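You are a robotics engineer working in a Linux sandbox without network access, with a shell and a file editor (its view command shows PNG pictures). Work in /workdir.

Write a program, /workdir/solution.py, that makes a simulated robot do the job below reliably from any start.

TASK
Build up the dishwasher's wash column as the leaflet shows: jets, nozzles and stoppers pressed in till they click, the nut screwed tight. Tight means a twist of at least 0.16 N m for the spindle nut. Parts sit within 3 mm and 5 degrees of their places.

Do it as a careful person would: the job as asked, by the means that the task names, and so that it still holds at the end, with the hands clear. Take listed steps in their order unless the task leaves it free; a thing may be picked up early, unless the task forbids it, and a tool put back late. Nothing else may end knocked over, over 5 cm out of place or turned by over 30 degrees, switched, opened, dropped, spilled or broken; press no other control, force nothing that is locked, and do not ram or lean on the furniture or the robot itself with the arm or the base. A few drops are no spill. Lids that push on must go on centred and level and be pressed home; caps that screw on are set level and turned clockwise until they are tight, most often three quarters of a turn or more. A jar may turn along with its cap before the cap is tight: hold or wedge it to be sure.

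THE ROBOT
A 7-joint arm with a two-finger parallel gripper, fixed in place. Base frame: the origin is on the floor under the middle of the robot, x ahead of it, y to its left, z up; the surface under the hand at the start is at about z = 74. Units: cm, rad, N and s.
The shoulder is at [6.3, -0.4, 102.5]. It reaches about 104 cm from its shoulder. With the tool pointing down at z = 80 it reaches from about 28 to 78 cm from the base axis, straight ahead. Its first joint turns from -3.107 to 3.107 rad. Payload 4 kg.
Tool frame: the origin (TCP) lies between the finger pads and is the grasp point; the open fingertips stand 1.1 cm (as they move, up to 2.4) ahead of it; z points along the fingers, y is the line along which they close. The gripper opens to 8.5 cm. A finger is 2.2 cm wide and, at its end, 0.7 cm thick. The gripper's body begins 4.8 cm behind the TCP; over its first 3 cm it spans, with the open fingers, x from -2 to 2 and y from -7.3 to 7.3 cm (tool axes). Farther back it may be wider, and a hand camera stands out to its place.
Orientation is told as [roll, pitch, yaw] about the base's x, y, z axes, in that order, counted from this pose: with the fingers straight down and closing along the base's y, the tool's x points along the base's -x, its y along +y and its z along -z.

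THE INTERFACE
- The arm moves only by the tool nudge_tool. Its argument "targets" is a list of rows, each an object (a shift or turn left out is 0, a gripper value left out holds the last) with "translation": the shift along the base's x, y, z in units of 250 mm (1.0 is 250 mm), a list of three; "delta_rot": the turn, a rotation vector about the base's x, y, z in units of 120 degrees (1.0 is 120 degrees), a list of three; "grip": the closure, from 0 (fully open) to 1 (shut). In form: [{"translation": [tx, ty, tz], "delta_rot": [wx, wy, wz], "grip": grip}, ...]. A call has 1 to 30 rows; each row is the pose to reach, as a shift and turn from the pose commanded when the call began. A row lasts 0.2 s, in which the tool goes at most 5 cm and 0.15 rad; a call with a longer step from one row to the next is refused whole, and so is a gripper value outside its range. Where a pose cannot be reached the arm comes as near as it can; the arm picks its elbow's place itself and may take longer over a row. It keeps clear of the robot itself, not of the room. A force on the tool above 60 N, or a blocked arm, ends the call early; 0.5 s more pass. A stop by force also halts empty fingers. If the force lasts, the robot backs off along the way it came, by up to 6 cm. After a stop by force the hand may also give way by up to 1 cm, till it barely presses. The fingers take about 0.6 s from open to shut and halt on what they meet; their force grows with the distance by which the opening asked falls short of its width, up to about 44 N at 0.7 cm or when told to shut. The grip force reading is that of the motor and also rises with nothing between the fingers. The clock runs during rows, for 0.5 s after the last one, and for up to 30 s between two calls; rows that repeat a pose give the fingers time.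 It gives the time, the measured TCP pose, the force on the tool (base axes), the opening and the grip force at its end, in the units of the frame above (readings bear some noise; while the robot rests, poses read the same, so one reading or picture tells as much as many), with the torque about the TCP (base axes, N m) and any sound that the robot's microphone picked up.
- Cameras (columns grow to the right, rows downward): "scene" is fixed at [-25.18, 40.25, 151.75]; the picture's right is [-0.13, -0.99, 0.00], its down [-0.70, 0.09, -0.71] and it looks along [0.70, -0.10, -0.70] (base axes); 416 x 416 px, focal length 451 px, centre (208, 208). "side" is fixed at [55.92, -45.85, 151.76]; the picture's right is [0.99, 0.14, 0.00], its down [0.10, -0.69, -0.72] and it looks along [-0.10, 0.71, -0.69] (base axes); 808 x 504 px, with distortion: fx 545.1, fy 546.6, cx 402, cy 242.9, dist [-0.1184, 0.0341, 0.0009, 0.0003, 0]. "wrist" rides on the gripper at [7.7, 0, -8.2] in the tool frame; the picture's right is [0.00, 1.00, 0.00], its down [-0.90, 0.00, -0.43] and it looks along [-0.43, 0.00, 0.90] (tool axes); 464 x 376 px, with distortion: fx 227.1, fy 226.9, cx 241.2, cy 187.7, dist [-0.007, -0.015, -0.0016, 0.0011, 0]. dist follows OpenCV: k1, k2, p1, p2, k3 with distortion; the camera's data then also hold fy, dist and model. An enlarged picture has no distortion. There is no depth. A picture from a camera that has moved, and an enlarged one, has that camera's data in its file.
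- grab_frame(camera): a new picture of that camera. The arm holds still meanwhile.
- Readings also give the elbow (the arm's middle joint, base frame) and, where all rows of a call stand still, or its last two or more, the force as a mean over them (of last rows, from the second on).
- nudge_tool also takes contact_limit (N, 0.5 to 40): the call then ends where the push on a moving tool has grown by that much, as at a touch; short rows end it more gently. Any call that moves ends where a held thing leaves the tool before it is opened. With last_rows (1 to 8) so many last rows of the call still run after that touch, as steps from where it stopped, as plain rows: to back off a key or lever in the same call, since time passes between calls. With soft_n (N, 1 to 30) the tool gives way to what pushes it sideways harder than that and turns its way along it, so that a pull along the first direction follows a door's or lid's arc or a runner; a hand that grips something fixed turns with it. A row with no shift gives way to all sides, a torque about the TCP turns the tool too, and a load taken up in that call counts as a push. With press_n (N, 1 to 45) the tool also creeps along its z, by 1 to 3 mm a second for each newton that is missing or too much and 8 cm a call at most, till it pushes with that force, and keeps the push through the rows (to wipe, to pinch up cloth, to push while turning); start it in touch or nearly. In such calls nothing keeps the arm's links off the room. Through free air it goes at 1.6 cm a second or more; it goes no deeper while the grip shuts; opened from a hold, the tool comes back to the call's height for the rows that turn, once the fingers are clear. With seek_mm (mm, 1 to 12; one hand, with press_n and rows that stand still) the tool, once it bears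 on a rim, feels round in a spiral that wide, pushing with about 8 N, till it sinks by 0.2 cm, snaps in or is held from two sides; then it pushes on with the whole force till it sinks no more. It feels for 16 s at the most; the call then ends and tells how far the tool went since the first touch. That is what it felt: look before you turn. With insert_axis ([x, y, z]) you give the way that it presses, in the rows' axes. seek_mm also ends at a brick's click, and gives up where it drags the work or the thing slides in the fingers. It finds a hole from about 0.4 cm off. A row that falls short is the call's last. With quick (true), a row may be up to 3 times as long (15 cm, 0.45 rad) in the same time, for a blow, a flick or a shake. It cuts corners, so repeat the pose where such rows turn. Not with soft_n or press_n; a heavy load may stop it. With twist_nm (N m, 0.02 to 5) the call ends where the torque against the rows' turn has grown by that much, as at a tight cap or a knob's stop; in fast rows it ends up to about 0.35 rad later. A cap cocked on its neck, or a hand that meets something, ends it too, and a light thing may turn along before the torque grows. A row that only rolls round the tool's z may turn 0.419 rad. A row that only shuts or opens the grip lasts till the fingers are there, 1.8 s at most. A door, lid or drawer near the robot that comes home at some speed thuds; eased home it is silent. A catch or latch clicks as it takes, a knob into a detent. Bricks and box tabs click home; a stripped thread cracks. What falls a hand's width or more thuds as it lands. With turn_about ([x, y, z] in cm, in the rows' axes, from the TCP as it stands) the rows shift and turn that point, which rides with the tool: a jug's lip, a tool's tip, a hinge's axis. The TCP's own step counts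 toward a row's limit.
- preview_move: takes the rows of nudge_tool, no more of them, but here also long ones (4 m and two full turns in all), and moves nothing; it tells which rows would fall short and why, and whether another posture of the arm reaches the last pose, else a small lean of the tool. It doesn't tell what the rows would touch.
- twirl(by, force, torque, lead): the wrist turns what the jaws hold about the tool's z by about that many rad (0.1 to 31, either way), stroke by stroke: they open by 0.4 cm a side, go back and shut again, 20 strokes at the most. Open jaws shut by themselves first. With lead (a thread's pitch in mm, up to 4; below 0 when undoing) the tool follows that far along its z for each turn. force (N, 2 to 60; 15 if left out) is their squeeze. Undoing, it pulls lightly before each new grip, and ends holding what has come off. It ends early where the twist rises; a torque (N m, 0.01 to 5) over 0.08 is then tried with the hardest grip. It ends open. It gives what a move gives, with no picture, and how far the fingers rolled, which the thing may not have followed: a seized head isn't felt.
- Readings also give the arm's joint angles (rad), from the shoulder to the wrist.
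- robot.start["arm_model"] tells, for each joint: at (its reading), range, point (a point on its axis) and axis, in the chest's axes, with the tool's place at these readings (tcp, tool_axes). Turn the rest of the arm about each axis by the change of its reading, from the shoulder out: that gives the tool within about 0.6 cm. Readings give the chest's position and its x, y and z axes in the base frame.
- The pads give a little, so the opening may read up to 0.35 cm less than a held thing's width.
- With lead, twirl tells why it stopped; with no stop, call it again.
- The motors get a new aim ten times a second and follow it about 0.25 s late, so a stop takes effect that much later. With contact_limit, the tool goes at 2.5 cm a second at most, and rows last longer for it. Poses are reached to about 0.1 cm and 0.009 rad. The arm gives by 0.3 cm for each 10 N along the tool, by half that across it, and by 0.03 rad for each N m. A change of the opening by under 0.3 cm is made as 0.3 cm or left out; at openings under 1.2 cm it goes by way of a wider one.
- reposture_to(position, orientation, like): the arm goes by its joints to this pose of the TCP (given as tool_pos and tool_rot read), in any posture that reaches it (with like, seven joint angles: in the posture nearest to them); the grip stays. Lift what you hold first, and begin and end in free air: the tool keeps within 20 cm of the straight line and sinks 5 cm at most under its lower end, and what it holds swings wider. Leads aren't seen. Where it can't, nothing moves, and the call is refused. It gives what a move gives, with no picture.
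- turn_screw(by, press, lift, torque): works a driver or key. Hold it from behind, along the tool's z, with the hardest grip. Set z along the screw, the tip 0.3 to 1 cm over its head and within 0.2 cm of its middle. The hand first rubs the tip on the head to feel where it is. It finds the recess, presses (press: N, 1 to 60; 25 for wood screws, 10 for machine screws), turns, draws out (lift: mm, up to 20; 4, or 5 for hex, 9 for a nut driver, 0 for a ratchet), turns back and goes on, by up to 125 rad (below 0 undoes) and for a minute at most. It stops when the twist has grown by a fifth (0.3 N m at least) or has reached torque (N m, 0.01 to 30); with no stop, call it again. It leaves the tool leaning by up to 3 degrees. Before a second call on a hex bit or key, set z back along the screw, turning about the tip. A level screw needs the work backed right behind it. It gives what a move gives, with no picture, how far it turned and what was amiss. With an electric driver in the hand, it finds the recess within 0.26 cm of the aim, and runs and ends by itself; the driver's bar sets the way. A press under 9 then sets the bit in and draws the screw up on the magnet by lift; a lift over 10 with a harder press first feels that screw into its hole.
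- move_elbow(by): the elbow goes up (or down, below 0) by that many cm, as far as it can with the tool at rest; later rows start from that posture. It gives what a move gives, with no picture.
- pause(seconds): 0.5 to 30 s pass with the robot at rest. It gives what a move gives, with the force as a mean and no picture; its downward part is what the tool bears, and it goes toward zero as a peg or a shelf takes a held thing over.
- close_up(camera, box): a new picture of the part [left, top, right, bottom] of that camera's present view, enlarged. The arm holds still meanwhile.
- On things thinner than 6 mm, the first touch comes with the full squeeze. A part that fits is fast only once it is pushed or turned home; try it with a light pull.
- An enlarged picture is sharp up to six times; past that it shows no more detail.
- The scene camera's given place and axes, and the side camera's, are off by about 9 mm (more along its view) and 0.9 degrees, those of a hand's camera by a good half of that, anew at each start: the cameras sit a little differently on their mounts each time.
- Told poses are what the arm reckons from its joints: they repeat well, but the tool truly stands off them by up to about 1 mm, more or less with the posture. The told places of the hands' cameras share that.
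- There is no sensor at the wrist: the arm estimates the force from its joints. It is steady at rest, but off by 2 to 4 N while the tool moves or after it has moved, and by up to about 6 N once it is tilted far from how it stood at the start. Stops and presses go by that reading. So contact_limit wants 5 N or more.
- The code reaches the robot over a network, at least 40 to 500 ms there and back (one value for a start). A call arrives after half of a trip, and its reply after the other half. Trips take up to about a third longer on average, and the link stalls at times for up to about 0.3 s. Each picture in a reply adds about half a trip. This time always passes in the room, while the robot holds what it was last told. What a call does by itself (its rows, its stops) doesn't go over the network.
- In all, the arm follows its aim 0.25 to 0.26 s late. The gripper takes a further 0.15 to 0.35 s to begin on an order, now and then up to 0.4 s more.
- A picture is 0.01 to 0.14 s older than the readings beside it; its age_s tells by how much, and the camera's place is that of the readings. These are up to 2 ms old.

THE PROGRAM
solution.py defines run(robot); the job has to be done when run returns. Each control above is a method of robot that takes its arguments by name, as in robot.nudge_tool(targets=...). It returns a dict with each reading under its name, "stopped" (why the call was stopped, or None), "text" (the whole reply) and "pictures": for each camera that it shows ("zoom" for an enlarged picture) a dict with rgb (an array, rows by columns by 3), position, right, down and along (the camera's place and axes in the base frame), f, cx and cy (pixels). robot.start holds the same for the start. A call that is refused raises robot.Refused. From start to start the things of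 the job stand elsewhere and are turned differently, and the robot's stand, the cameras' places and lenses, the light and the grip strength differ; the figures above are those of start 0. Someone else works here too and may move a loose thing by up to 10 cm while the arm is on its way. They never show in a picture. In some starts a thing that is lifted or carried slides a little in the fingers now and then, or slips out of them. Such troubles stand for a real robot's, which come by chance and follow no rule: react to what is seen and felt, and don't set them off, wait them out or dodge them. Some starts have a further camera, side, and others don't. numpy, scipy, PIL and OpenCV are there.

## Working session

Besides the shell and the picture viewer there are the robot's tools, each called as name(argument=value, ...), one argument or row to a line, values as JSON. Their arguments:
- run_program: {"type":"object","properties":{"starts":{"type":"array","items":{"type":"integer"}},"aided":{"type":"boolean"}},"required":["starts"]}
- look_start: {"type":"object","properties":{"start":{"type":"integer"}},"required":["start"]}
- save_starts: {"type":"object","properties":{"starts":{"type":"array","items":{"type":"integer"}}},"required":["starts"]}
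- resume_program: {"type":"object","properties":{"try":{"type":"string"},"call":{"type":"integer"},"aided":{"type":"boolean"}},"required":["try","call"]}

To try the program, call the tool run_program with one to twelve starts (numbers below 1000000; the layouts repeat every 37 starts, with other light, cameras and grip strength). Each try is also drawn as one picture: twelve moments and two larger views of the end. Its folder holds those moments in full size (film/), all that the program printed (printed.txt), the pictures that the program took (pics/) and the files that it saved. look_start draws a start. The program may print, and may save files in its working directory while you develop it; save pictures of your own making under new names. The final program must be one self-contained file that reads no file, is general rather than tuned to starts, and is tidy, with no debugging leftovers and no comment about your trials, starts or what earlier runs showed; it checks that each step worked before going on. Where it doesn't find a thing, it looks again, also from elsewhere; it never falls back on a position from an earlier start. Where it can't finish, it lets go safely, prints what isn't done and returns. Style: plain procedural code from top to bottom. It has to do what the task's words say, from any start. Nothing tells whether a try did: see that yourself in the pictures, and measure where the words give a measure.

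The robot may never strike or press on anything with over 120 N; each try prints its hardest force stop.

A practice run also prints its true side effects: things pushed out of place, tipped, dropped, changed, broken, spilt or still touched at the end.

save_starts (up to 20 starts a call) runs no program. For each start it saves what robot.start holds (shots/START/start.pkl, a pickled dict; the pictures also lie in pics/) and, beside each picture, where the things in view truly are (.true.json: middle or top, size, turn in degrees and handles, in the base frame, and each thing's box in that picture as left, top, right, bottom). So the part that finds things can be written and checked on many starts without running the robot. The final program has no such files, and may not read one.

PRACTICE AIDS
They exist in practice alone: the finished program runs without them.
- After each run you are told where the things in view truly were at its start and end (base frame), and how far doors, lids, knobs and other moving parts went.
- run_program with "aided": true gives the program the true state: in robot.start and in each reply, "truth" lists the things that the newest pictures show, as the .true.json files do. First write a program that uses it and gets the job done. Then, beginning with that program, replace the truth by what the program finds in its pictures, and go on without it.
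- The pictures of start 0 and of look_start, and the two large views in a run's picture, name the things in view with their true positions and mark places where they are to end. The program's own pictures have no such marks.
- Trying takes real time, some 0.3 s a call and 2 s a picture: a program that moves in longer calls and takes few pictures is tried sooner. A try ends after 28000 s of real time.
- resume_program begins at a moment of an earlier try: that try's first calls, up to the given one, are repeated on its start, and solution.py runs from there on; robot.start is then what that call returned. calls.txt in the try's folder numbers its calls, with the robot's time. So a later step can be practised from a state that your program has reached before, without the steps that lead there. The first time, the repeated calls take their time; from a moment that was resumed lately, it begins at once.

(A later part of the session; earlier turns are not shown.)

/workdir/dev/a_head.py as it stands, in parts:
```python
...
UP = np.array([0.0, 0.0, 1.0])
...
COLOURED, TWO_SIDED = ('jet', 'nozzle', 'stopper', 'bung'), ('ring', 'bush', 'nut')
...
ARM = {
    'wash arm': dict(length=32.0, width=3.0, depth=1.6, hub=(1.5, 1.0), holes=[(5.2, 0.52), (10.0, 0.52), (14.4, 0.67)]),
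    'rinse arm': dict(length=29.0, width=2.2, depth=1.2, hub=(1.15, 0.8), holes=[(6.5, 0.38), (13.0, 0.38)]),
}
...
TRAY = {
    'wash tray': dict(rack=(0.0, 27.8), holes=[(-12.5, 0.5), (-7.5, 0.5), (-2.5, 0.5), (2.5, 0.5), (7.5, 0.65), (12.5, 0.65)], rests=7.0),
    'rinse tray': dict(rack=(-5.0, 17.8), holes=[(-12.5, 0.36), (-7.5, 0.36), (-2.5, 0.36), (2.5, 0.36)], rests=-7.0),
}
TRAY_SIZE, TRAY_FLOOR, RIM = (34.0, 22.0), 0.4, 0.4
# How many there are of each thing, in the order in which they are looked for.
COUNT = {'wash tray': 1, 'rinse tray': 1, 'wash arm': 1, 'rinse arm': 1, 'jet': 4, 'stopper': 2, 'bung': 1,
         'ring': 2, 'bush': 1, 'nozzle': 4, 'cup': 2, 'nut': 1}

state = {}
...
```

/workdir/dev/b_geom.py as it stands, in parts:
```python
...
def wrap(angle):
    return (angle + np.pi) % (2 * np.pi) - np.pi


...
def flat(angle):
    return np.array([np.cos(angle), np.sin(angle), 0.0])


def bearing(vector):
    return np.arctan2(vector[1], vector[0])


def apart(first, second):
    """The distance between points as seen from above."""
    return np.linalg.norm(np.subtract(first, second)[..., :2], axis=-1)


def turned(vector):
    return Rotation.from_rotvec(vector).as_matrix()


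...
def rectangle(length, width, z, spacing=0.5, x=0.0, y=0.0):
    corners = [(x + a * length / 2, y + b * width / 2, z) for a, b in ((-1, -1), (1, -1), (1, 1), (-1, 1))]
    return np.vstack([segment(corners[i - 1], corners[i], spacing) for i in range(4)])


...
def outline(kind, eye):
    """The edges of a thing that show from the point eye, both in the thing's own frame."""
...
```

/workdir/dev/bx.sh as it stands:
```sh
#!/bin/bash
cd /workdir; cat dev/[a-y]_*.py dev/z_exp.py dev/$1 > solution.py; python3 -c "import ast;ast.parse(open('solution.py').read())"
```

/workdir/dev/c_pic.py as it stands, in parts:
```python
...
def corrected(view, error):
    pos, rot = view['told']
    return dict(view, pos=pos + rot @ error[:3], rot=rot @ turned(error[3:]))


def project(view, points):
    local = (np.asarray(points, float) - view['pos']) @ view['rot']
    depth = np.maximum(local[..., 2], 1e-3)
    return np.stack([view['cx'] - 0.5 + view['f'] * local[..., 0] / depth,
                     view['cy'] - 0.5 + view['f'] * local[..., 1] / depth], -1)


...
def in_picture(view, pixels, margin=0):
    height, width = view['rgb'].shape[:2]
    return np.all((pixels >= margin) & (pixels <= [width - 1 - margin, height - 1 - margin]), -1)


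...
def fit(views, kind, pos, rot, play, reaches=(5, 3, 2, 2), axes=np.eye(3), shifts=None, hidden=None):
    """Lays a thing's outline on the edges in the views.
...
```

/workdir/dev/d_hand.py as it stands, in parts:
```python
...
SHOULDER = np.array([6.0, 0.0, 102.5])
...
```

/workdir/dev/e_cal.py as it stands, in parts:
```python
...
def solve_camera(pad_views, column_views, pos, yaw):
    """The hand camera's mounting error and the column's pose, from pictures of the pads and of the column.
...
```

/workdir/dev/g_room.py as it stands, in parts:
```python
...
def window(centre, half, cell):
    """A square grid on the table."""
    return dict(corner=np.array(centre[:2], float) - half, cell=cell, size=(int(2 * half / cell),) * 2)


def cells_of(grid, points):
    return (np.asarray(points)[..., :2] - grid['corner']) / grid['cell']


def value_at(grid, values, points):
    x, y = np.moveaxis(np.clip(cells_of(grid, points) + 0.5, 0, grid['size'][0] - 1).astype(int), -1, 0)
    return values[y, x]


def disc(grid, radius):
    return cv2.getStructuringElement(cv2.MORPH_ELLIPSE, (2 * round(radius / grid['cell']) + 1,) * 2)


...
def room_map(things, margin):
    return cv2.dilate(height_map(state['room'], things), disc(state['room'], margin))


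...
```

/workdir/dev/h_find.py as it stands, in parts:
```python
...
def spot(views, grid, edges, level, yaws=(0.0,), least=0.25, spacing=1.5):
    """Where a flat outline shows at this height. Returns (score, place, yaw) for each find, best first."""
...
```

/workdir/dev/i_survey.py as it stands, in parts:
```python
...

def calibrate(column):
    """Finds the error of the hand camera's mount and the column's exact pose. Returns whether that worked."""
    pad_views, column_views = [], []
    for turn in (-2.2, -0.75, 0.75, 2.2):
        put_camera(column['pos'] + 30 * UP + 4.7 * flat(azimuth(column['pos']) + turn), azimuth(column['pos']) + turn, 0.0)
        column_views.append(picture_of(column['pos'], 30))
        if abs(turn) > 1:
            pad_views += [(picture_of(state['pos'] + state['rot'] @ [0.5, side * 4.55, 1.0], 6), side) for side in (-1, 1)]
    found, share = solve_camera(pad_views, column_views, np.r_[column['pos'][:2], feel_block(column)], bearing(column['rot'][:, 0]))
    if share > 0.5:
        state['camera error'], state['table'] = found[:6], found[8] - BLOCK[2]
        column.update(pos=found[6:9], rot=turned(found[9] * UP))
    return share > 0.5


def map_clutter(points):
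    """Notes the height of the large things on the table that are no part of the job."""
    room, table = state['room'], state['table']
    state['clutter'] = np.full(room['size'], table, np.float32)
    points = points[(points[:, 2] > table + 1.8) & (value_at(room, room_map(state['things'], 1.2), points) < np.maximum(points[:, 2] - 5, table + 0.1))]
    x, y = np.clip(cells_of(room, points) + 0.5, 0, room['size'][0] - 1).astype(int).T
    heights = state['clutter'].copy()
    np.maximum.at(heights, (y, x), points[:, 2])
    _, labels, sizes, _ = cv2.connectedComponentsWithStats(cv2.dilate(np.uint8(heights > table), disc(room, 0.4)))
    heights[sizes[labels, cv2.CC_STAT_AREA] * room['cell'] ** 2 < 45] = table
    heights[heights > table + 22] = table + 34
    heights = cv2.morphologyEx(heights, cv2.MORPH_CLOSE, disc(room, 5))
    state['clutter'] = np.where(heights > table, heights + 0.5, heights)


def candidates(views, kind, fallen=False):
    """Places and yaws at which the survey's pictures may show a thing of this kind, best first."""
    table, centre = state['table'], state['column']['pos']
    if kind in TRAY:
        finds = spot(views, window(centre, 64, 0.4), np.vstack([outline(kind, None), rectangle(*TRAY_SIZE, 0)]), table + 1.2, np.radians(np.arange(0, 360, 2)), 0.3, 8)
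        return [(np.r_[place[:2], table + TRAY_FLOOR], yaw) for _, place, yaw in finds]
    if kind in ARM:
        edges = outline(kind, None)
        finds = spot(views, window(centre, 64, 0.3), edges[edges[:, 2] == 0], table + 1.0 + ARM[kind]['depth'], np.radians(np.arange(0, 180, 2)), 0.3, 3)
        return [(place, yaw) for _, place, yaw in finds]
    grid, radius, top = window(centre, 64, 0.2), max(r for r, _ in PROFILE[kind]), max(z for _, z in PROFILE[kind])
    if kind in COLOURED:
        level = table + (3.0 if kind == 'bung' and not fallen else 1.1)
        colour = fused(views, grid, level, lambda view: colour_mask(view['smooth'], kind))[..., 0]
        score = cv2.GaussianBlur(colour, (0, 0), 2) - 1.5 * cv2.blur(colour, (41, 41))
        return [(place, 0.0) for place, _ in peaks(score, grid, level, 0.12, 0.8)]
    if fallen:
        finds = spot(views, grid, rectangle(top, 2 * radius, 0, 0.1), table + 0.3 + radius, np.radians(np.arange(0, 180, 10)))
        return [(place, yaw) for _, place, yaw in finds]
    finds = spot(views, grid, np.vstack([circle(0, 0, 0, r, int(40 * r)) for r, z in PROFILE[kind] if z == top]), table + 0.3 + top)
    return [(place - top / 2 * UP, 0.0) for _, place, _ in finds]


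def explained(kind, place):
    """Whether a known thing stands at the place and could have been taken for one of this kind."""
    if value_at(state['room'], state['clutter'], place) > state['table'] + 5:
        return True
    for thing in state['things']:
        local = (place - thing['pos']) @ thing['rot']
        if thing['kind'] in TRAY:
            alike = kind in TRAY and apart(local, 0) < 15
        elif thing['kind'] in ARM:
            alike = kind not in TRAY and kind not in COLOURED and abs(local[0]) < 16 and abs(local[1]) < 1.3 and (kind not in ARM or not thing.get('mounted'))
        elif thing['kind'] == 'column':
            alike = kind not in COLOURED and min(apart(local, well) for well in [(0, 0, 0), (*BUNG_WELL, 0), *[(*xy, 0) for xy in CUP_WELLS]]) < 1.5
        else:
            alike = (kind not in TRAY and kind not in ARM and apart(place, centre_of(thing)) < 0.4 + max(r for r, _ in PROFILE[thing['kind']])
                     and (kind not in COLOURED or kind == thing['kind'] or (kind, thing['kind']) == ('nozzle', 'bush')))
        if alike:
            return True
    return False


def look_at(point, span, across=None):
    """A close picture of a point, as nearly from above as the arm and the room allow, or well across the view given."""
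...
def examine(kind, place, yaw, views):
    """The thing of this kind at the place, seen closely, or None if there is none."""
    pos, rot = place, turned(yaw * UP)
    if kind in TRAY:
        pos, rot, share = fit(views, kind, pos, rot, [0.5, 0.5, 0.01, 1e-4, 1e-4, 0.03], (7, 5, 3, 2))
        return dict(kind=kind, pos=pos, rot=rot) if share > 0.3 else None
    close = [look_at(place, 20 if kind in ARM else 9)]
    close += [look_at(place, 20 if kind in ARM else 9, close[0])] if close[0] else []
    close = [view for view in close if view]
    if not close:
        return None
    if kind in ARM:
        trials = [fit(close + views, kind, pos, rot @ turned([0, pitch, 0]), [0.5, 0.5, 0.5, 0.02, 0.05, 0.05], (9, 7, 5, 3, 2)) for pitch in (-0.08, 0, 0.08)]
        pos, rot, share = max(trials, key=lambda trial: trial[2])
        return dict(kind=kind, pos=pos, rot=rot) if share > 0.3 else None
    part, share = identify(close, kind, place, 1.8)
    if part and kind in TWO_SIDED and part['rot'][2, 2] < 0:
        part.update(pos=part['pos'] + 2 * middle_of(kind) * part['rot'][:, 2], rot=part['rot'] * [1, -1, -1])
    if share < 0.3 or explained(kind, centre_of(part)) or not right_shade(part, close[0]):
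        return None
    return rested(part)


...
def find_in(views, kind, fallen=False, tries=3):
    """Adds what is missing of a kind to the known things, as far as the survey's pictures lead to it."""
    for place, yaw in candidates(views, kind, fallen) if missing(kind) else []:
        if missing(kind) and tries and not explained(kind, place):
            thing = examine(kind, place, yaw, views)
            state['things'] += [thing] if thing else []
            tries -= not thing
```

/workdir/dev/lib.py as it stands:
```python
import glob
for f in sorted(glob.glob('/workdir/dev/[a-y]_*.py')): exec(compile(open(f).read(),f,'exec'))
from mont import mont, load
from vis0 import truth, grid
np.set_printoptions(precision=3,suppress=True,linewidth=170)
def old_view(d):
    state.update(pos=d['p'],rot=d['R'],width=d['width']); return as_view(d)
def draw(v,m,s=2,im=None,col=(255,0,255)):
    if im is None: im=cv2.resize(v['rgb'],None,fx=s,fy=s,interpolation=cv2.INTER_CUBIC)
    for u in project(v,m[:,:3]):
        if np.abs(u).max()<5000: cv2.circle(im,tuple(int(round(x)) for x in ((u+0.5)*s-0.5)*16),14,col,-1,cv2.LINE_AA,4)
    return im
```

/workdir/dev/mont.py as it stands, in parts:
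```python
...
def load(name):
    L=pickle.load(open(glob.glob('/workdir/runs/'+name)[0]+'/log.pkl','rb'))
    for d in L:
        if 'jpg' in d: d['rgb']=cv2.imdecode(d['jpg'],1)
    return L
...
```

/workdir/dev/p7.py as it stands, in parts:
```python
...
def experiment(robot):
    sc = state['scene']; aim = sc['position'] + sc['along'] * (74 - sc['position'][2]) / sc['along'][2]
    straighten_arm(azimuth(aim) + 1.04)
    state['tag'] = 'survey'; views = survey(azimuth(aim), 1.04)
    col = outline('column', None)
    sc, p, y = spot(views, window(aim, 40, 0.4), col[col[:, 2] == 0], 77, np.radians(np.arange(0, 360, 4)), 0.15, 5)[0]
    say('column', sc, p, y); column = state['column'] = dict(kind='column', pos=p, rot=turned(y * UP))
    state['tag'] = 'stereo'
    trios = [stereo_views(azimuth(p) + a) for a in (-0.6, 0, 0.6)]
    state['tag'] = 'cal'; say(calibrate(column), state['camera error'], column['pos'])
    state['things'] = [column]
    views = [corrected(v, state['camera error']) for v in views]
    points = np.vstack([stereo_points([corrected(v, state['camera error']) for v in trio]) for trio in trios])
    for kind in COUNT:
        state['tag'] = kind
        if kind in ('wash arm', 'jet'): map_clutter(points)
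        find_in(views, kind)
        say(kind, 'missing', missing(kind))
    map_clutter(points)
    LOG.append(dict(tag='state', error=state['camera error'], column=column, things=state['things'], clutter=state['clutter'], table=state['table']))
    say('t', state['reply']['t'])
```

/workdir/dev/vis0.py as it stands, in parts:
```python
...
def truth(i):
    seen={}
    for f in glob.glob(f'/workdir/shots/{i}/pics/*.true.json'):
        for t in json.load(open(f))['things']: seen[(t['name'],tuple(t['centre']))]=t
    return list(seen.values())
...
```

View /workdir/m.png

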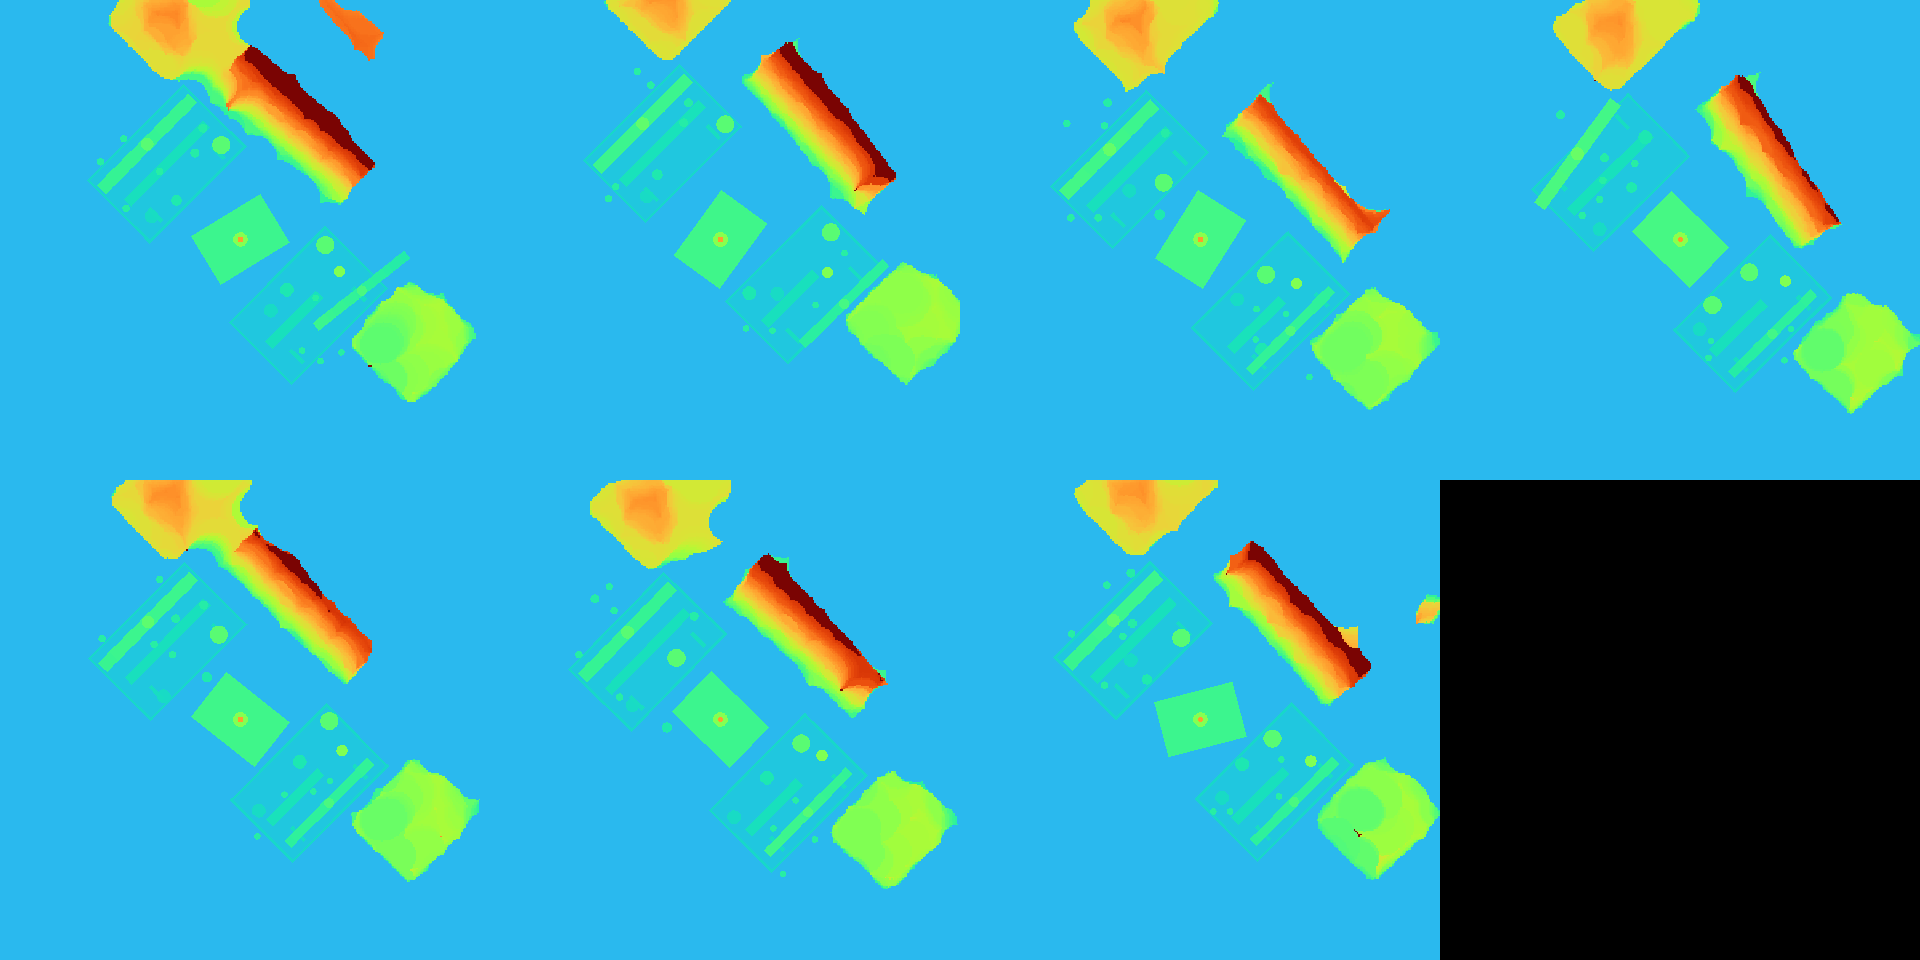

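```bash
cd /workdir/dev; python3 - <<'EOF'
s=open('i_survey.py').read()
a=s.index("    points = points[(points[:, 2] > table + 1.8)"); b=s.index("def candidates")
s=s[:a]+'''    known = value_at(room, room_map(state['things'], 1.2), points)
    points = points[(points[:, 2] > table + 1.8) & (known < np.maximum(points[:, 2] - 5, table + 0.1))]
    _, voxels, counts = np.unique(np.floor(points / 1.2), axis=0, return_inverse=True, return_counts=True)
    points = points[counts[voxels.ravel()] >= 8]
    x, y = np.clip(cells_of(room, points) + 0.5, 0, room['size'][0] - 1).astype(int).T
    heights = state['clutter'].copy()
    np.maximum.at(heights, (y, x), np.where(points[:, 2] > table + 22, table + 34, points[:, 2] + 0.5))
    heights = cv2.morphologyEx(heights, cv2.MORPH_CLOSE, disc(room, 2.0))
    _, labels, sizes, _ = cv2.connectedComponentsWithStats(np.uint8(heights > table + 1))
    heights[sizes[labels, cv2.CC_STAT_AREA] * room['cell'] ** 2 < 30] = table
    state['clutter'] = heights


'''+s[b:]
s=s.replace("""        return [(np.r_[place[:2], table + TRAY_FLOOR], yaw) for _, place, yaw in finds]
""","""        outward = [(place - centre) @ flat(yaw + np.pi / 2) * TRAY[kind]['rests'] > 0 for _, place, yaw in finds]
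        return [(np.r_[place[:2], table + TRAY_FLOOR], yaw + (0 if right else np.pi)) for (_, place, yaw), right in zip(finds, outward)]
""")
s=s.replace('''def calibrate(column):
    """Finds the error of the hand camera's mount and the column's exact pose. Returns whether that worked."""
    pad_views, column_views = [], []
''','''def calibrate(column, views):
    """Finds the error of the hand camera's mount and the column's exact pose. Returns whether that worked."""
    pad_views, column_views = [], [view for view in views if in_picture(view, project(view, column['pos']), 50)]
''')
open('i_survey.py','w').write(s)
s=open('p7.py').read().replace("calibrate(column)","calibrate(column, views)"); open('p7.py','w').write(s)
EOF
cat > t14.py <<'EOF'
from lib import *
for s in (0,1,2,5,7,13,17):
    L=load(f'010_start{s}'); st=L[-1]; state.update({'camera error':np.zeros(6),'column':st['column'],'things':[st['column']],'table':74.,'room':window(SHOULDER,110,0.4)})
    state['clutter']=np.full(state['room']['size'],74,np.float32)
    V=[old_view(d) for d in L if d['tag']=='survey']; C=[old_view(d) for d in L if d['tag']=='cal']
    col=st['column']; T=[t for t in truth(s) if t['name']=='wash column'][0]
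    pads=[(C[2],-1),(C[3],1),(C[5],-1),(C[6],1)]; cv=[C[0],C[1],C[4],C[7]]
    for extra in ([],[v for v in V if in_picture(v,project(v,col['pos']),50)]):
        state['camera error']=np.zeros(6)
        f,sh=solve_camera(pads,cv+extra,np.r_[col['pos'][:2]+.3,77.0],bearing(col['rot'][:,0]))
        state['camera error']=f[:6]; W=[corrected(v,f[:6]) for v in V]; state['things']=[col]
        for k in TRAY: find_in(W,k)
        print(s,len(extra),f[:3],np.degrees(f[3:6]),f[6:9]-np.r_[T['centre'][:2],77],round(np.degrees(wrap(f[9]))-T['yaw'],2),round(sh,2),[round(np.degrees(bearing(x['rot'][:,0])),2) for x in state['things'][1:]])
EOF
python3 t14.py; ./bx.sh p7.py
```

```text
0 0 [-0.078  0.095 -0.883] [ 0.462  0.236 -0.412] [ 0.013  0.172 -0.05 ] 0.3 0.94 [np.float64(44.99), np.float64(45.08)]
0 2 [-0.148  0.046 -0.973] [ 0.31   0.366 -0.428] [ 0.015  0.169 -0.009] 0.37 0.96 [np.float64(45.1), np.float64(45.07)]
1 0 [-0.444 -0.133 -1.097] [0.273 0.196 0.054] [-0.054  0.019 -0.027] -0.19 0.95 [np.float64(44.87), np.float64(44.88)]
1 3 [-0.542 -0.16  -1.17 ] [ 0.207  0.422 -0.069] [-0.052  0.03  -0.012] 0.02 0.93 [np.float64(45.09), np.float64(45.03)]
2 0 [-0.373  0.596 -0.096] [ 0.133 -0.291  0.473] [ 0.128 -0.057  0.03 ] -0.51 0.93 [np.float64(44.93), np.float64(44.77)]
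2 0 [-0.373  0.596 -0.096] [ 0.133 -0.291  0.473] [ 0.128 -0.057  0.03 ] -0.51 0.93 [np.float64(44.93), np.float64(44.77)]
5 0 [-0.152  0.309 -0.17 ] [ 0.438 -0.117  0.676] [-0.059 -0.133 -0.003] -0.35 0.96 [np.float64(-135.4), np.float64(-135.46)]
5 2 [-0.125  0.234 -0.267] [ 0.251 -0.079  0.389] [-0.063 -0.128  0.028] -0.06 0.95 [np.float64(-135.34), np.float64(-135.2)]
7 0 [0.094 0.161 1.54 ] [-0.13   0.597 -0.071] [0.007 0.007 0.009] -0.36 0.95 [np.float64(45.18), np.float64(45.02)]
7 2 [0.102 0.165 1.54 ] [-0.106  0.557 -0.061] [-0.002  0.013  0.002] -0.37 0.94 [np.float64(45.15), np.float64(45.0)]
13 0 [-0.314 -0.461  0.853] [ 0.038 -0.356  0.603] [-0.108  0.044  0.031] 0.12 0.96 [np.float64(45.14), np.float64(44.81)]
13 2 [-0.32  -0.457  0.853] [ 0.058 -0.331  0.588] [-0.109  0.051  0.023] 0.14 0.97 [np.float64(45.17), np.float64(44.8)]
17 0 [-0.231 -0.006 -0.41 ] [ 0.359 -0.136  0.073] [-0.089 -0.043  0.001] -0.43 0.95 [np.float64(45.01), np.float64(44.92)]
17 2 [-0.289  0.006 -0.432] [ 0.347  0.046 -0.155] [-0.084 -0.043  0.016] -0.14 0.96 [np.float64(45.23), np.float64(45.04)]
```

```bash
cd /workdir/dev; sed -i 's/rectangle(\*TRAY_SIZE, 0)\]), table + 1.2/rectangle(*TRAY_SIZE, 0, 2.0)]), table + 1.3/; s/project(view, column\[.pos.\]), 50)/project(view, column['"'"'pos'"'"']))/' i_survey.py; cat > t15.py <<'EOF'
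from lib import *
for s in (0,1,2,5,7,13,17):
    L=load(f'010_start{s}'); st=L[-1]; state.update({'camera error':st['error'],'column':st['column'],'things':[st['column']],'table':74.,'room':window(SHOULDER,110,0.4)})
    state['clutter']=np.full(state['room']['size'],74,np.float32)
    V=[old_view(d) for d in L if d['tag']=='survey']
    for k in TRAY:
        print(s,k,[(p.round(0)[:2],round(float(fit(V,k,p,turned(y*UP),[0.5, 0.5, 0.01, 1e-4, 1e-4, 0.03], (7, 5, 3, 2))[2]),2)) for p,y in candidates(V,k)[:3]])
EOF
python3 t15.py
```

```text
0 wash tray [(array([29., 46.]), 0.81), (array([65., 11.]), 0.51), (array([82., 11.]), 0.29)]
0 rinse tray [(array([65., 11.]), 0.87), (array([29., 46.]), 0.57), (array([82., 11.]), 0.32)]
1 wash tray [(array([33., 43.]), 0.86), (array([68.,  8.]), 0.61), (array([78.,  3.]), 0.33)]
1 rinse tray [(array([33., 43.]), 0.59), (array([68.,  8.]), 0.99), (array([80., -7.]), 0.3)]
2 wash tray [(array([33., 57.]), 0.85), (array([68., 21.]), 0.49)]
2 rinse tray [(array([33., 57.]), 0.63), (array([68., 21.]), 0.9), (array([60., 39.]), 0.19)]
5 wash tray [(array([36., 46.]), 0.6), (array([72., 11.]), 0.49)]
5 rinse tray [(array([36., 46.]), 0.67), (array([72., 11.]), 0.76), (array([89., 11.]), 0.49)]
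7 wash tray [(array([33., 50.]), 0.88), (array([68., 14.]), 0.52), (array([55., 18.]), 0.26)]
7 rinse tray [(array([33., 50.]), 0.64), (array([68., 14.]), 0.88), (array([86., 15.]), 0.31)]
13 wash tray [(array([33., 43.]), 0.75), (array([68.,  7.]), 0.39), (array([38., 30.]), 0.18)]
13 rinse tray [(array([33., 43.]), 0.56), (array([68.,  7.]), 0.66), (array([38., 30.]), 0.23)]
17 wash tray [(array([22., 53.]), 0.91), (array([58., 18.]), 0.44), (array([74., 17.]), 0.31)]
17 rinse tray [(array([22., 53.]), 0.6), (array([58., 18.]), 0.89), (array([74., 18.]), 0.41)]
```

```bash
cd /workdir/dev; python3 - <<'EOF'
s=open('i_survey.py').read()
a=s.index("    if kind in TRAY:\n        finds"); b=s.index("    if kind in ARM:\n        edges")
s=s[:a]+s[b:]
s=s.replace("def candidates(views","""def find_tray(views, kind):
    \"\"\"The tray of this kind, or None. The rests for its arm lie on the side away from the column.\"\"\"
    centre, trials = state['column']['pos'], [(None, None, 0.0)]
    edges = np.vstack([outline(kind, None), rectangle(*TRAY_SIZE, 0)])
    for _, place, yaw in spot(views, window(centre, 64, 0.4), edges, state['table'] + 1.2, np.radians(np.arange(0, 360, 2)), 0.3, 8)[:4]:
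        if not any(thing['kind'] in TRAY and apart(thing['pos'], place) < 20 for thing in state['things']):
            yaw += 0 if (place - centre) @ flat(yaw + np.pi / 2) * TRAY[kind]['rests'] > 0 else np.pi
            trials.append(fit(views, kind, np.r_[place[:2], state['table'] + TRAY_FLOOR], turned(yaw * UP), [0.5, 0.5, 0.01, 1e-4, 1e-4, 0.03], (7, 5, 3, 2)))
    pos, rot, share = max(trials, key=lambda trial: trial[2])
    return dict(kind=kind, pos=pos, rot=rot) if share > 0.4 else None


def candidates(views""")
a=s.index("    if kind in TRAY:\n        pos, rot, share"); b=s.index("    close = [look_at(place, 20")
s=s[:a]+s[b:]
s=s.replace("alike = kind in TRAY and apart(local, 0) < 15","alike = False")
s=s.replace("alike = kind not in TRAY and kind not in COLOURED and abs(local[0]) < 16","alike = kind not in COLOURED and abs(local[0]) < 16")
s=s.replace("(kind not in TRAY and kind not in ARM and apart(place","(kind not in ARM and apart(place")
open('i_survey.py','w').write(s)
s=open('a_head.py').read()
s=s.replace("""COUNT = {'wash tray': 1, 'rinse tray': 1, 'wash arm': 1, 'rinse arm': 1, 'jet': 4, 'stopper': 2, 'bung': 1,
         'ring': 2,""","""COUNT = {'wash arm': 1, 'rinse arm': 1, 'jet': 4, 'stopper': 2, 'bung': 1, 'ring': 2,""").replace("each thing, in the","each part, in the")
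open('a_head.py','w').write(s)
s=open('p7.py').read()
s=s.replace("    for kind in COUNT:\n","    for kind in TRAY:\n        state['things'].append(find_tray(views, kind))\n    for kind in COUNT:\n")
open('p7.py','w').write(s)
EOF
./bx.sh p7.py
```

```text
(no output)
```

run_program(
  starts=[0,2,5,7,8,9,12,19],
)

```text
start 0: the program ran to its end; ended at 219 s after 153 calls; force stops 0; side effects: none; picture: runs/011_start0/film.png
truly, at the start (base frame, cm): wash column middle [47.8, 27.4, 81.1], turned -149.0 degrees; filter cup middle [43.0, 50.9, 76.1], turned -135.0 degrees; filter cup middle [68.7, 26.2, 76.1], turned 156.0 degrees; drain bung middle [72.8, 19.1, 76.2], turned -45.0 degrees; slip ring middle [25.4, 33.2, 74.8], turned -45.0 degrees; slip ring middle [55.4, 9.6, 74.8], turned 82.0 degrees; spacer bush middle [31.7, 37.2, 75.2], turned 13.0 degrees; wash arm middle [24.4, 51.3, 76.5], turned 45.0 degrees; rinse arm middle [78.0, 14.7, 76.2], turned -142.0 degrees; wash jet middle [12.6, 46.7, 74.8], turned 125.0 degrees; wash jet middle [19.1, 35.5, 75.2], turned 27.0 degrees; wash jet middle [27.6, 44.6, 75.7], turned -45.0 degrees; wash jet middle [18.4, 52.6, 74.8], turned -125.0 degrees; arm stopper middle [36.3, 49.1, 75.4], turned 53.0 degrees; arm stopper middle [38.2, 55.2, 75.6], turned -45.0 degrees; rinse nozzle middle [63.4, 0.0, 75.1], turned 143.0 degrees
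truly, at the end (base frame, cm): wash column middle [47.8, 27.4, 81.1], turned -149.0 degrees; filter cup middle [43.0, 50.9, 76.1], turned -135.0 degrees; filter cup middle [68.7, 26.2, 76.1], turned 156.0 degrees; drain bung middle [72.8, 19.1, 76.2], turned -45.0 degrees; slip ring middle [25.4, 33.2, 74.8], turned -45.0 degrees; slip ring middle [55.4, 9.6, 74.8], turned 82.0 degrees; spacer bush middle [31.7, 37.2, 75.2], turned 13.0 degrees; wash arm middle [24.4, 51.3, 76.5], turned 45.0 degrees; rinse arm middle [78.0, 14.7, 76.2], turned -142.0 degrees; wash jet middle [12.6, 46.7, 74.8], turned 125.0 degrees; wash jet middle [19.1, 35.5, 75.2], turned 27.0 degrees; wash jet middle [27.6, 44.6, 75.7], turned -45.0 degrees; wash jet middle [18.4, 52.6, 74.8], turned -125.0 degrees; arm stopper middle [36.3, 49.1, 75.4], turned 53.0 degrees; arm stopper middle [38.2, 55.2, 75.6], turned -45.0 degrees; rinse nozzle middle [63.4, 0.0, 75.1], turned 143.0 degrees

start 2: the program ran to its end; ended at 3 s after 5 calls; force stops 0; side effects: none; picture: runs/011_start2/film.png
truly, at the start (base frame, cm): wash column middle [50.6, 39.4, 81.1], turned 58.0 degrees; filter cup middle [41.5, 53.5, 76.1], turned -12.0 degrees; filter cup middle [67.0, 30.6, 76.1], turned 43.0 degrees; drain bung middle [74.7, 28.5, 76.2], turned -89.0 degrees; slip ring middle [32.7, 51.7, 74.8], turned 144.0 degrees; slip ring middle [66.2, 11.8, 74.8], turned -63.0 degrees; spacer bush middle [40.5, 45.7, 74.8], turned 153.0 degrees; wash arm middle [27.9, 61.9, 76.5], turned 45.0 degrees; rinse arm middle [73.2, 16.6, 76.2], turned 45.0 degrees; wash jet middle [24.9, 45.0, 75.2], turned 67.0 degrees; wash jet middle [18.2, 44.8, 74.8], turned -88.0 degrees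; wash jet middle [17.1, 68.4, 74.8], turned -135.0 degrees; wash jet middle [26.8, 67.9, 74.8], turned 5.0 degrees; arm stopper middle [27.4, 73.7, 75.0], turned 105.0 degrees; arm stopper middle [41.7, 65.8, 75.6], turned -45.0 degrees; rinse nozzle middle [64.3, 14.5, 75.1], turned -85.0 degrees
truly, at the end (base frame, cm): wash column middle [50.6, 39.4, 81.1], turned 58.0 degrees; filter cup middle [41.5, 53.5, 76.1], turned -12.0 degrees; filter cup middle [67.0, 30.6, 76.1], turned 43.0 degrees; drain bung middle [74.7, 28.5, 76.2], turned -89.0 degrees; slip ring middle [32.7, 51.7, 74.8], turned 144.0 degrees; slip ring middle [66.2, 11.8, 74.8], turned -63.0 degrees; spacer bush middle [40.5, 45.7, 74.8], turned 153.0 degrees; wash arm middle [27.9, 61.9, 76.5], turned 45.0 degrees; rinse arm middle [73.2, 16.6, 76.2], turned 45.0 degrees; wash jet middle [24.9, 45.0, 75.2], turned 67.0 degrees; wash jet middle [18.2, 44.8, 74.8], turned -88.0 degrees; wash jet middle [17.1, 68.4, 74.8], turned -135.0 degrees; wash jet middle [26.8, 67.9, 74.8], turned 5.0 degrees; arm stopper middle [27.4, 73.7, 75.0], turned 105.0 degrees; arm stopper middle [41.7, 65.8, 75.6], turned -45.0 degrees; rinse nozzle middle [64.3, 14.5, 75.1], turned -85.0 degrees
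 float(wrap(angle + np.pi / 2))], like=posture(pos, rot).tolist())
    ~~~^^^^^^^^^^^^^^^^^^^^^^^^^^^^^^^^^^^^^^^^^^^^^^^^^^^^^^^^^^^^^^^^^^^^^^^^^^^^^^^^^^^^^^^^^^^^^^^^^^^^^^^^^^^^^^^^^^^^^^^^^^^^^^^^
  File "solution.py", line 1073, in act
    r = _act(name, **k)
  File "solution.py", line 362, in act
    reply = getattr(state['robot'], name)(**arguments)
           ~~~~~~~~~~~~^^
Refused: it found no way there; nothing moved

start 5: the program ran to its end; ended at 3 s after 5 calls; force stops 0; side effects: none; picture: runs/011_start5/film.png
truly, at the start (base frame, cm): wash column middle [53.8, 29.6, 81.1], turned -44.0 degrees; filter cup middle [48.6, 69.6, 75.7], turned 154.0 degrees; filter cup middle [70.8, 21.4, 76.1], turned 50.0 degrees; drain bung middle [79.9, 19.1, 76.2], turned -45.0 degrees; slip ring middle [33.8, 32.3, 74.8], turned 48.0 degrees; slip ring middle [58.7, 7.1, 74.8], turned -45.0 degrees; spacer bush middle [41.7, 42.6, 75.2], turned -103.0 degrees; wash arm middle [28.1, 50.9, 76.4], turned 54.0 degrees; rinse arm middle [76.7, 6.0, 76.2], turned 45.0 degrees; wash jet middle [29.5, 35.7, 75.2], turned 138.0 degrees; wash jet middle [33.8, 39.6, 75.2], turned 117.0 degrees; wash jet middle [34.6, 44.6, 75.7], turned -45.0 degrees; wash jet middle [42.4, 48.5, 75.2], turned 104.0 degrees; arm stopper middle [23.9, 60.8, 75.0], turned -34.0 degrees; arm stopper middle [34.8, 49.9, 75.4], turned -158.0 degrees; rinse nozzle middle [60.6, -0.3, 75.2], turned 91.0 degrees
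truly, at the end (base frame, cm): wash column middle [53.8, 29.6, 81.1], turned -44.0 degrees; filter cup middle [48.6, 69.6, 75.7], turned 154.0 degrees; filter cup middle [70.8, 21.4, 76.1], turned 50.0 degrees; drain bung middle [79.9, 19.1, 76.2], turned -45.0 degrees; slip ring middle [33.8, 32.3, 74.8], turned 48.0 degrees; slip ring middle [58.7, 7.1, 74.8], turned -45.0 degrees; spacer bush middle [41.7, 42.6, 75.2], turned -103.0 degrees; wash arm middle [28.1, 50.9, 76.4], turned 54.0 degrees; rinse arm middle [76.7, 6.0, 76.2], turned 45.0 degrees; wash jet middle [29.5, 35.7, 75.2], turned 138.0 degrees; wash jet middle [33.8, 39.6, 75.2], turned 117.0 degrees; wash jet middle [34.6, 44.6, 75.7], turned -45.0 degrees; wash jet middle [42.4, 48.5, 75.2], turned 104.0 degrees; arm stopper middle [23.9, 60.8, 75.0], turned -34.0 degrees; arm stopper middle [34.8, 49.9, 75.4], turned -158.0 degrees; rinse nozzle middle [60.6, -0.3, 75.2], turned 91.0 degrees
 float(wrap(angle + np.pi / 2))], like=posture(pos, rot).tolist())
    ~~~^^^^^^^^^^^^^^^^^^^^^^^^^^^^^^^^^^^^^^^^^^^^^^^^^^^^^^^^^^^^^^^^^^^^^^^^^^^^^^^^^^^^^^^^^^^^^^^^^^^^^^^^^^^^^^^^^^^^^^^^^^^^^^^^
  File "solution.py", line 1073, in act
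    r = _act(name, **k)
  File "solution.py", line 362, in act
    reply = getattr(state['robot'], name)(**arguments)
           ~~~~~~~~~~~~^^
Refused: it found no way there; nothing moved

start 7: the program ran to its end; ended at 212 s after 153 calls; force stops 0; side effects: none; picture: runs/011_start7/film.png
truly, at the start (base frame, cm): wash column middle [51.0, 30.4, 81.1], turned -38.0 degrees; filter cup middle [45.5, 51.7, 76.1], turned 155.0 degrees; filter cup middle [73.3, 30.0, 76.1], turned -107.0 degrees; drain bung middle [76.4, 22.6, 76.2], turned -45.0 degrees; slip ring middle [32.0, 36.3, 74.8], turned 134.0 degrees; slip ring middle [55.7, 7.6, 74.8], turned -98.0 degrees; spacer bush middle [42.6, 41.0, 74.8], turned 103.0 degrees; wash arm middle [27.9, 54.8, 76.5], turned 45.0 degrees; rinse arm middle [73.2, 9.5, 76.2], turned 45.0 degrees; wash jet middle [29.5, 49.4, 75.5], turned 145.0 degrees; wash jet middle [16.6, 50.7, 74.8], turned 11.0 degrees; wash jet middle [34.2, 46.6, 75.2], turned 36.0 degrees; wash jet middle [30.9, 65.3, 74.8], turned -54.0 degrees; arm stopper middle [34.9, 55.5, 75.4], turned 77.0 degrees; arm stopper middle [41.7, 58.7, 75.6], turned -45.0 degrees; rinse nozzle middle [62.0, 11.8, 75.1], turned 177.0 degrees
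truly, at the end (base frame, cm): wash column middle [51.0, 30.4, 81.1], turned -38.0 degrees; filter cup middle [45.5, 51.7, 76.1], turned 155.0 degrees; filter cup middle [73.3, 30.0, 76.1], turned -107.0 degrees; drain bung middle [76.4, 22.6, 76.2], turned -45.0 degrees; slip ring middle [32.0, 36.3, 74.8], turned 134.0 degrees; slip ring middle [55.7, 7.6, 74.8], turned -98.0 degrees; spacer bush middle [42.6, 41.0, 74.8], turned 103.0 degrees; wash arm middle [27.9, 54.8, 76.5], turned 45.0 degrees; rinse arm middle [73.2, 9.5, 76.2], turned 45.0 degrees; wash jet middle [29.5, 49.4, 75.5], turned 145.0 degrees; wash jet middle [16.6, 50.7, 74.8], turned 11.0 degrees; wash jet middle [34.2, 46.6, 75.2], turned 36.0 degrees; wash jet middle [30.9, 65.3, 74.8], turned -54.0 degrees; arm stopper middle [34.9, 55.5, 75.4], turned 77.0 degrees; arm stopper middle [41.7, 58.7, 75.6], turned -45.0 degrees; rinse nozzle middle [62.0, 11.8, 75.1], turned 177.0 degrees

start 8: the program ran to its end; ended at 210 s after 158 calls; force stops 0; side effects: none; picture: runs/011_start8/film.png
truly, at the start (base frame, cm): wash column middle [42.7, 30.8, 81.1], turned 145.0 degrees; filter cup middle [41.7, 56.6, 76.1], turned -45.0 degrees; filter cup middle [66.6, 29.9, 76.1], turned -78.0 degrees; drain bung middle [71.6, 21.1, 76.2], turned 149.0 degrees; slip ring middle [26.6, 41.7, 74.8], turned -115.0 degrees; slip ring middle [51.6, 14.2, 74.8], turned -45.0 degrees; spacer bush middle [33.2, 48.1, 75.2], turned -45.0 degrees; wash arm middle [24.4, 58.3, 76.5], turned 45.0 degrees; rinse arm middle [69.6, 13.1, 76.2], turned 45.0 degrees; wash jet middle [8.0, 45.9, 74.8], turned -65.0 degrees; wash jet middle [21.2, 40.0, 75.2], turned 59.0 degrees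; wash jet middle [22.3, 64.8, 75.1], turned 136.0 degrees; wash jet middle [17.3, 64.9, 74.8], turned -12.0 degrees; arm stopper middle [30.2, 59.2, 75.4], turned 48.0 degrees; arm stopper middle [37.1, 65.1, 75.4], turned 141.0 degrees; rinse nozzle middle [63.9, 12.2, 75.1], turned 154.0 degrees
truly, at the end (base frame, cm): wash column middle [42.7, 30.8, 81.1], turned 145.0 degrees; filter cup middle [41.7, 56.6, 76.1], turned -45.0 degrees; filter cup middle [66.6, 29.9, 76.1], turned -78.0 degrees; drain bung middle [71.6, 21.1, 76.2], turned 149.0 degrees; slip ring middle [26.6, 41.7, 74.8], turned -115.0 degrees; slip ring middle [51.6, 14.2, 74.8], turned -45.0 degrees; spacer bush middle [33.2, 48.1, 75.2], turned -45.0 degrees; wash arm middle [24.4, 58.3, 76.5], turned 45.0 degrees; rinse arm middle [69.6, 13.1, 76.2], turned 45.0 degrees; wash jet middle [8.0, 45.9, 74.8], turned -65.0 degrees; wash jet middle [21.2, 40.0, 75.2], turned 59.0 degrees; wash jet middle [22.3, 64.8, 75.1], turned 136.0 degrees; wash jet middle [17.3, 64.9, 74.8], turned -12.0 degrees; arm stopper middle [30.2, 59.2, 75.4], turned 48.0 degrees; arm stopper middle [37.1, 65.1, 75.4], turned 141.0 degrees; rinse nozzle middle [63.9, 12.2, 75.1], turned 154.0 degrees

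start 9: the program ran to its end; ended at 206 s after 151 calls; force stops 0; side effects: none; picture: runs/011_start9/film.png
truly, at the start (base frame, cm): wash column middle [40.9, 28.9, 81.1], turned -85.0 degrees; filter cup middle [33.5, 49.7, 76.1], turned -140.0 degrees; filter cup middle [64.3, 28.7, 76.1], turned 12.0 degrees; drain bung middle [63.9, 18.8, 76.2], turned 54.0 degrees; slip ring middle [18.9, 35.6, 74.8], turned 167.0 degrees; slip ring middle [52.5, 11.3, 74.8], turned -50.0 degrees; spacer bush middle [24.2, 41.0, 75.2], turned -25.0 degrees; wash arm middle [20.8, 54.8, 76.5], turned 45.0 degrees; rinse arm middle [66.1, 9.6, 76.2], turned 45.0 degrees; wash jet middle [10.3, 51.8, 75.1], turned 122.0 degrees; wash jet middle [14.2, 31.2, 74.8], turned -81.0 degrees; wash jet middle [31.1, 54.9, 75.7], turned 148.0 degrees; wash jet middle [25.3, 53.7, 75.2], turned 109.0 degrees; arm stopper middle [18.1, 65.5, 75.0], turned 40.0 degrees; arm stopper middle [22.3, 68.7, 75.0], turned 50.0 degrees; rinse nozzle middle [52.9, 0.3, 75.1], turned -167.0 degrees
truly, at the end (base frame, cm): wash column middle [40.9, 28.9, 81.1], turned -85.0 degrees; filter cup middle [33.5, 49.7, 76.1], turned -140.0 degrees; filter cup middle [64.3, 28.7, 76.1], turned 12.0 degrees; drain bung middle [63.9, 18.8, 76.2], turned 54.0 degrees; slip ring middle [18.9, 35.6, 74.8], turned 167.0 degrees; slip ring middle [52.5, 11.3, 74.8], turned -50.0 degrees; spacer bush middle [24.2, 41.0, 75.2], turned -25.0 degrees; wash arm middle [20.8, 54.8, 76.5], turned 45.0 degrees; rinse arm middle [66.1, 9.6, 76.2], turned 45.0 degrees; wash jet middle [10.3, 51.8, 75.1], turned 122.0 degrees; wash jet middle [14.2, 31.2, 74.8], turned -81.0 degrees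; wash jet middle [31.1, 54.9, 75.7], turned 148.0 degrees; wash jet middle [25.3, 53.7, 75.2], turned 109.0 degrees; arm stopper middle [18.1, 65.5, 75.0], turned 40.0 degrees; arm stopper middle [22.3, 68.7, 75.0], turned 50.0 degrees; rinse nozzle middle [52.9, 0.3, 75.1], turned -167.0 degrees

start 12: the program ran to its end; ended at 2 s after 5 calls; force stops 0; side effects: none; picture: runs/011_start12/film.png
truly, at the start (base frame, cm): wash column middle [58.7, 30.5, 81.1], turned -43.0 degrees; filter cup middle [49.3, 47.3, 76.1], turned -82.0 degrees; filter cup middle [94.9, 26.3, 75.7], turned -5.0 degrees; drain bung middle [83.4, 22.7, 76.2], turned -45.0 degrees; slip ring middle [36.7, 35.9, 74.8], turned 36.0 degrees; slip ring middle [62.3, 7.2, 74.8], turned -125.0 degrees; spacer bush middle [43.8, 44.6, 75.2], turned -45.0 degrees; wash arm middle [35.0, 54.8, 76.5], turned 45.0 degrees; rinse arm middle [80.3, 9.6, 76.2], turned 45.0 degrees; wash jet middle [37.1, 41.8, 75.2], turned -98.0 degrees; wash jet middle [31.6, 37.8, 75.2], turned 146.0 degrees; wash jet middle [26.1, 59.2, 74.8], turned 61.0 degrees; wash jet middle [29.6, 64.4, 74.8], turned 159.0 degrees; arm stopper middle [44.4, 57.3, 75.5], turned -68.0 degrees; arm stopper middle [42.1, 48.8, 75.4], turned 123.0 degrees; rinse nozzle middle [74.5, 9.0, 75.1], turned 140.0 degrees
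truly, at the end (base frame, cm): wash column middle [58.7, 30.5, 81.1], turned -43.0 degrees; filter cup middle [49.3, 47.3, 76.1], turned -82.0 degrees; filter cup middle [94.9, 26.3, 75.7], turned -5.0 degrees; drain bung middle [83.4, 22.7, 76.2], turned -45.0 degrees; slip ring middle [36.7, 35.9, 74.8], turned 36.0 degrees; slip ring middle [62.3, 7.2, 74.8], turned -125.0 degrees; spacer bush middle [43.8, 44.6, 75.2], turned -45.0 degrees; wash arm middle [35.0, 54.8, 76.5], turned 45.0 degrees; rinse arm middle [80.3, 9.6, 76.2], turned 45.0 degrees; wash jet middle [37.1, 41.8, 75.2], turned -98.0 degrees; wash jet middle [31.6, 37.8, 75.2], turned 146.0 degrees; wash jet middle [26.1, 59.2, 74.8], turned 61.0 degrees; wash jet middle [29.6, 64.4, 74.8], turned 159.0 degrees; arm stopper middle [44.4, 57.3, 75.5], turned -68.0 degrees; arm stopper middle [42.1, 48.8, 75.4], turned 123.0 degrees; rinse nozzle middle [74.5, 9.0, 75.1], turned 140.0 degrees
 float(wrap(angle + np.pi / 2))], like=posture(pos, rot).tolist())
    ~~~^^^^^^^^^^^^^^^^^^^^^^^^^^^^^^^^^^^^^^^^^^^^^^^^^^^^^^^^^^^^^^^^^^^^^^^^^^^^^^^^^^^^^^^^^^^^^^^^^^^^^^^^^^^^^^^^^^^^^^^^^^^^^^^^
  File "solution.py", line 1073, in act
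    r = _act(name, **k)
  File "solution.py", line 362, in act
    reply = getattr(state['robot'], name)(**arguments)
           ~~~~~~~~~~~~^^
Refused: it found no way there; nothing moved

start 19: the program ran to its end; ended at 249 s after 156 calls; force stops 0; side effects: none; picture: runs/011_start19/film.png
truly, at the start (base frame, cm): wash column middle [49.5, -23.0, 81.1], turned -90.0 degrees; filter cup middle [57.5, -5.1, 76.1], turned 161.0 degrees; filter cup middle [59.5, -41.5, 76.1], turned -90.0 degrees; drain bung middle [56.5, -47.2, 76.2], turned -58.0 degrees; slip ring middle [36.5, -4.5, 74.8], turned -90.0 degrees; slip ring middle [33.5, -41.2, 74.8], turned 39.0 degrees; spacer bush middle [39.2, -21.2, 74.8], turned 135.0 degrees; wash arm middle [48.5, 9.0, 76.5], turned 0.0 degrees; rinse arm middle [48.5, -55.0, 76.2], turned 0.0 degrees; wash jet middle [45.6, 16.7, 74.8], turned -120.0 degrees; wash jet middle [33.0, 2.4, 75.2], turned -140.0 degrees; wash jet middle [60.6, -0.7, 75.2], turned 138.0 degrees; wash jet middle [58.5, 17.4, 74.8], turned 175.0 degrees; arm stopper middle [52.4, -1.5, 75.4], turned -86.0 degrees; arm stopper middle [62.0, 4.4, 75.4], turned 49.0 degrees; rinse nozzle middle [30.0, -50.1, 74.7], turned -175.0 degrees
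truly, at the end (base frame, cm): wash column middle [49.5, -23.0, 81.1], turned -90.0 degrees; filter cup middle [57.5, -5.1, 76.1], turned 161.0 degrees; filter cup middle [59.5, -41.5, 76.1], turned -90.0 degrees; drain bung middle [56.5, -47.2, 76.2], turned -58.0 degrees; slip ring middle [36.5, -4.5, 74.8], turned -90.0 degrees; slip ring middle [33.5, -41.2, 74.8], turned 39.0 degrees; spacer bush middle [39.2, -21.2, 74.8], turned 135.0 degrees; wash arm middle [48.5, 9.0, 76.5], turned 0.0 degrees; rinse arm middle [48.5, -55.0, 76.2], turned 0.0 degrees; wash jet middle [45.6, 16.7, 74.8], turned -120.0 degrees; wash jet middle [33.0, 2.4, 75.2], turned -140.0 degrees; wash jet middle [60.6, -0.7, 75.2], turned 138.0 degrees; wash jet middle [58.5, 17.4, 74.8], turned 175.0 degrees; arm stopper middle [52.4, -1.5, 75.4], turned -86.0 degrees; arm stopper middle [62.0, 4.4, 75.4], turned 49.0 degrees; rinse nozzle middle [30.0, -50.1, 74.7], turned -175.0 degrees
```

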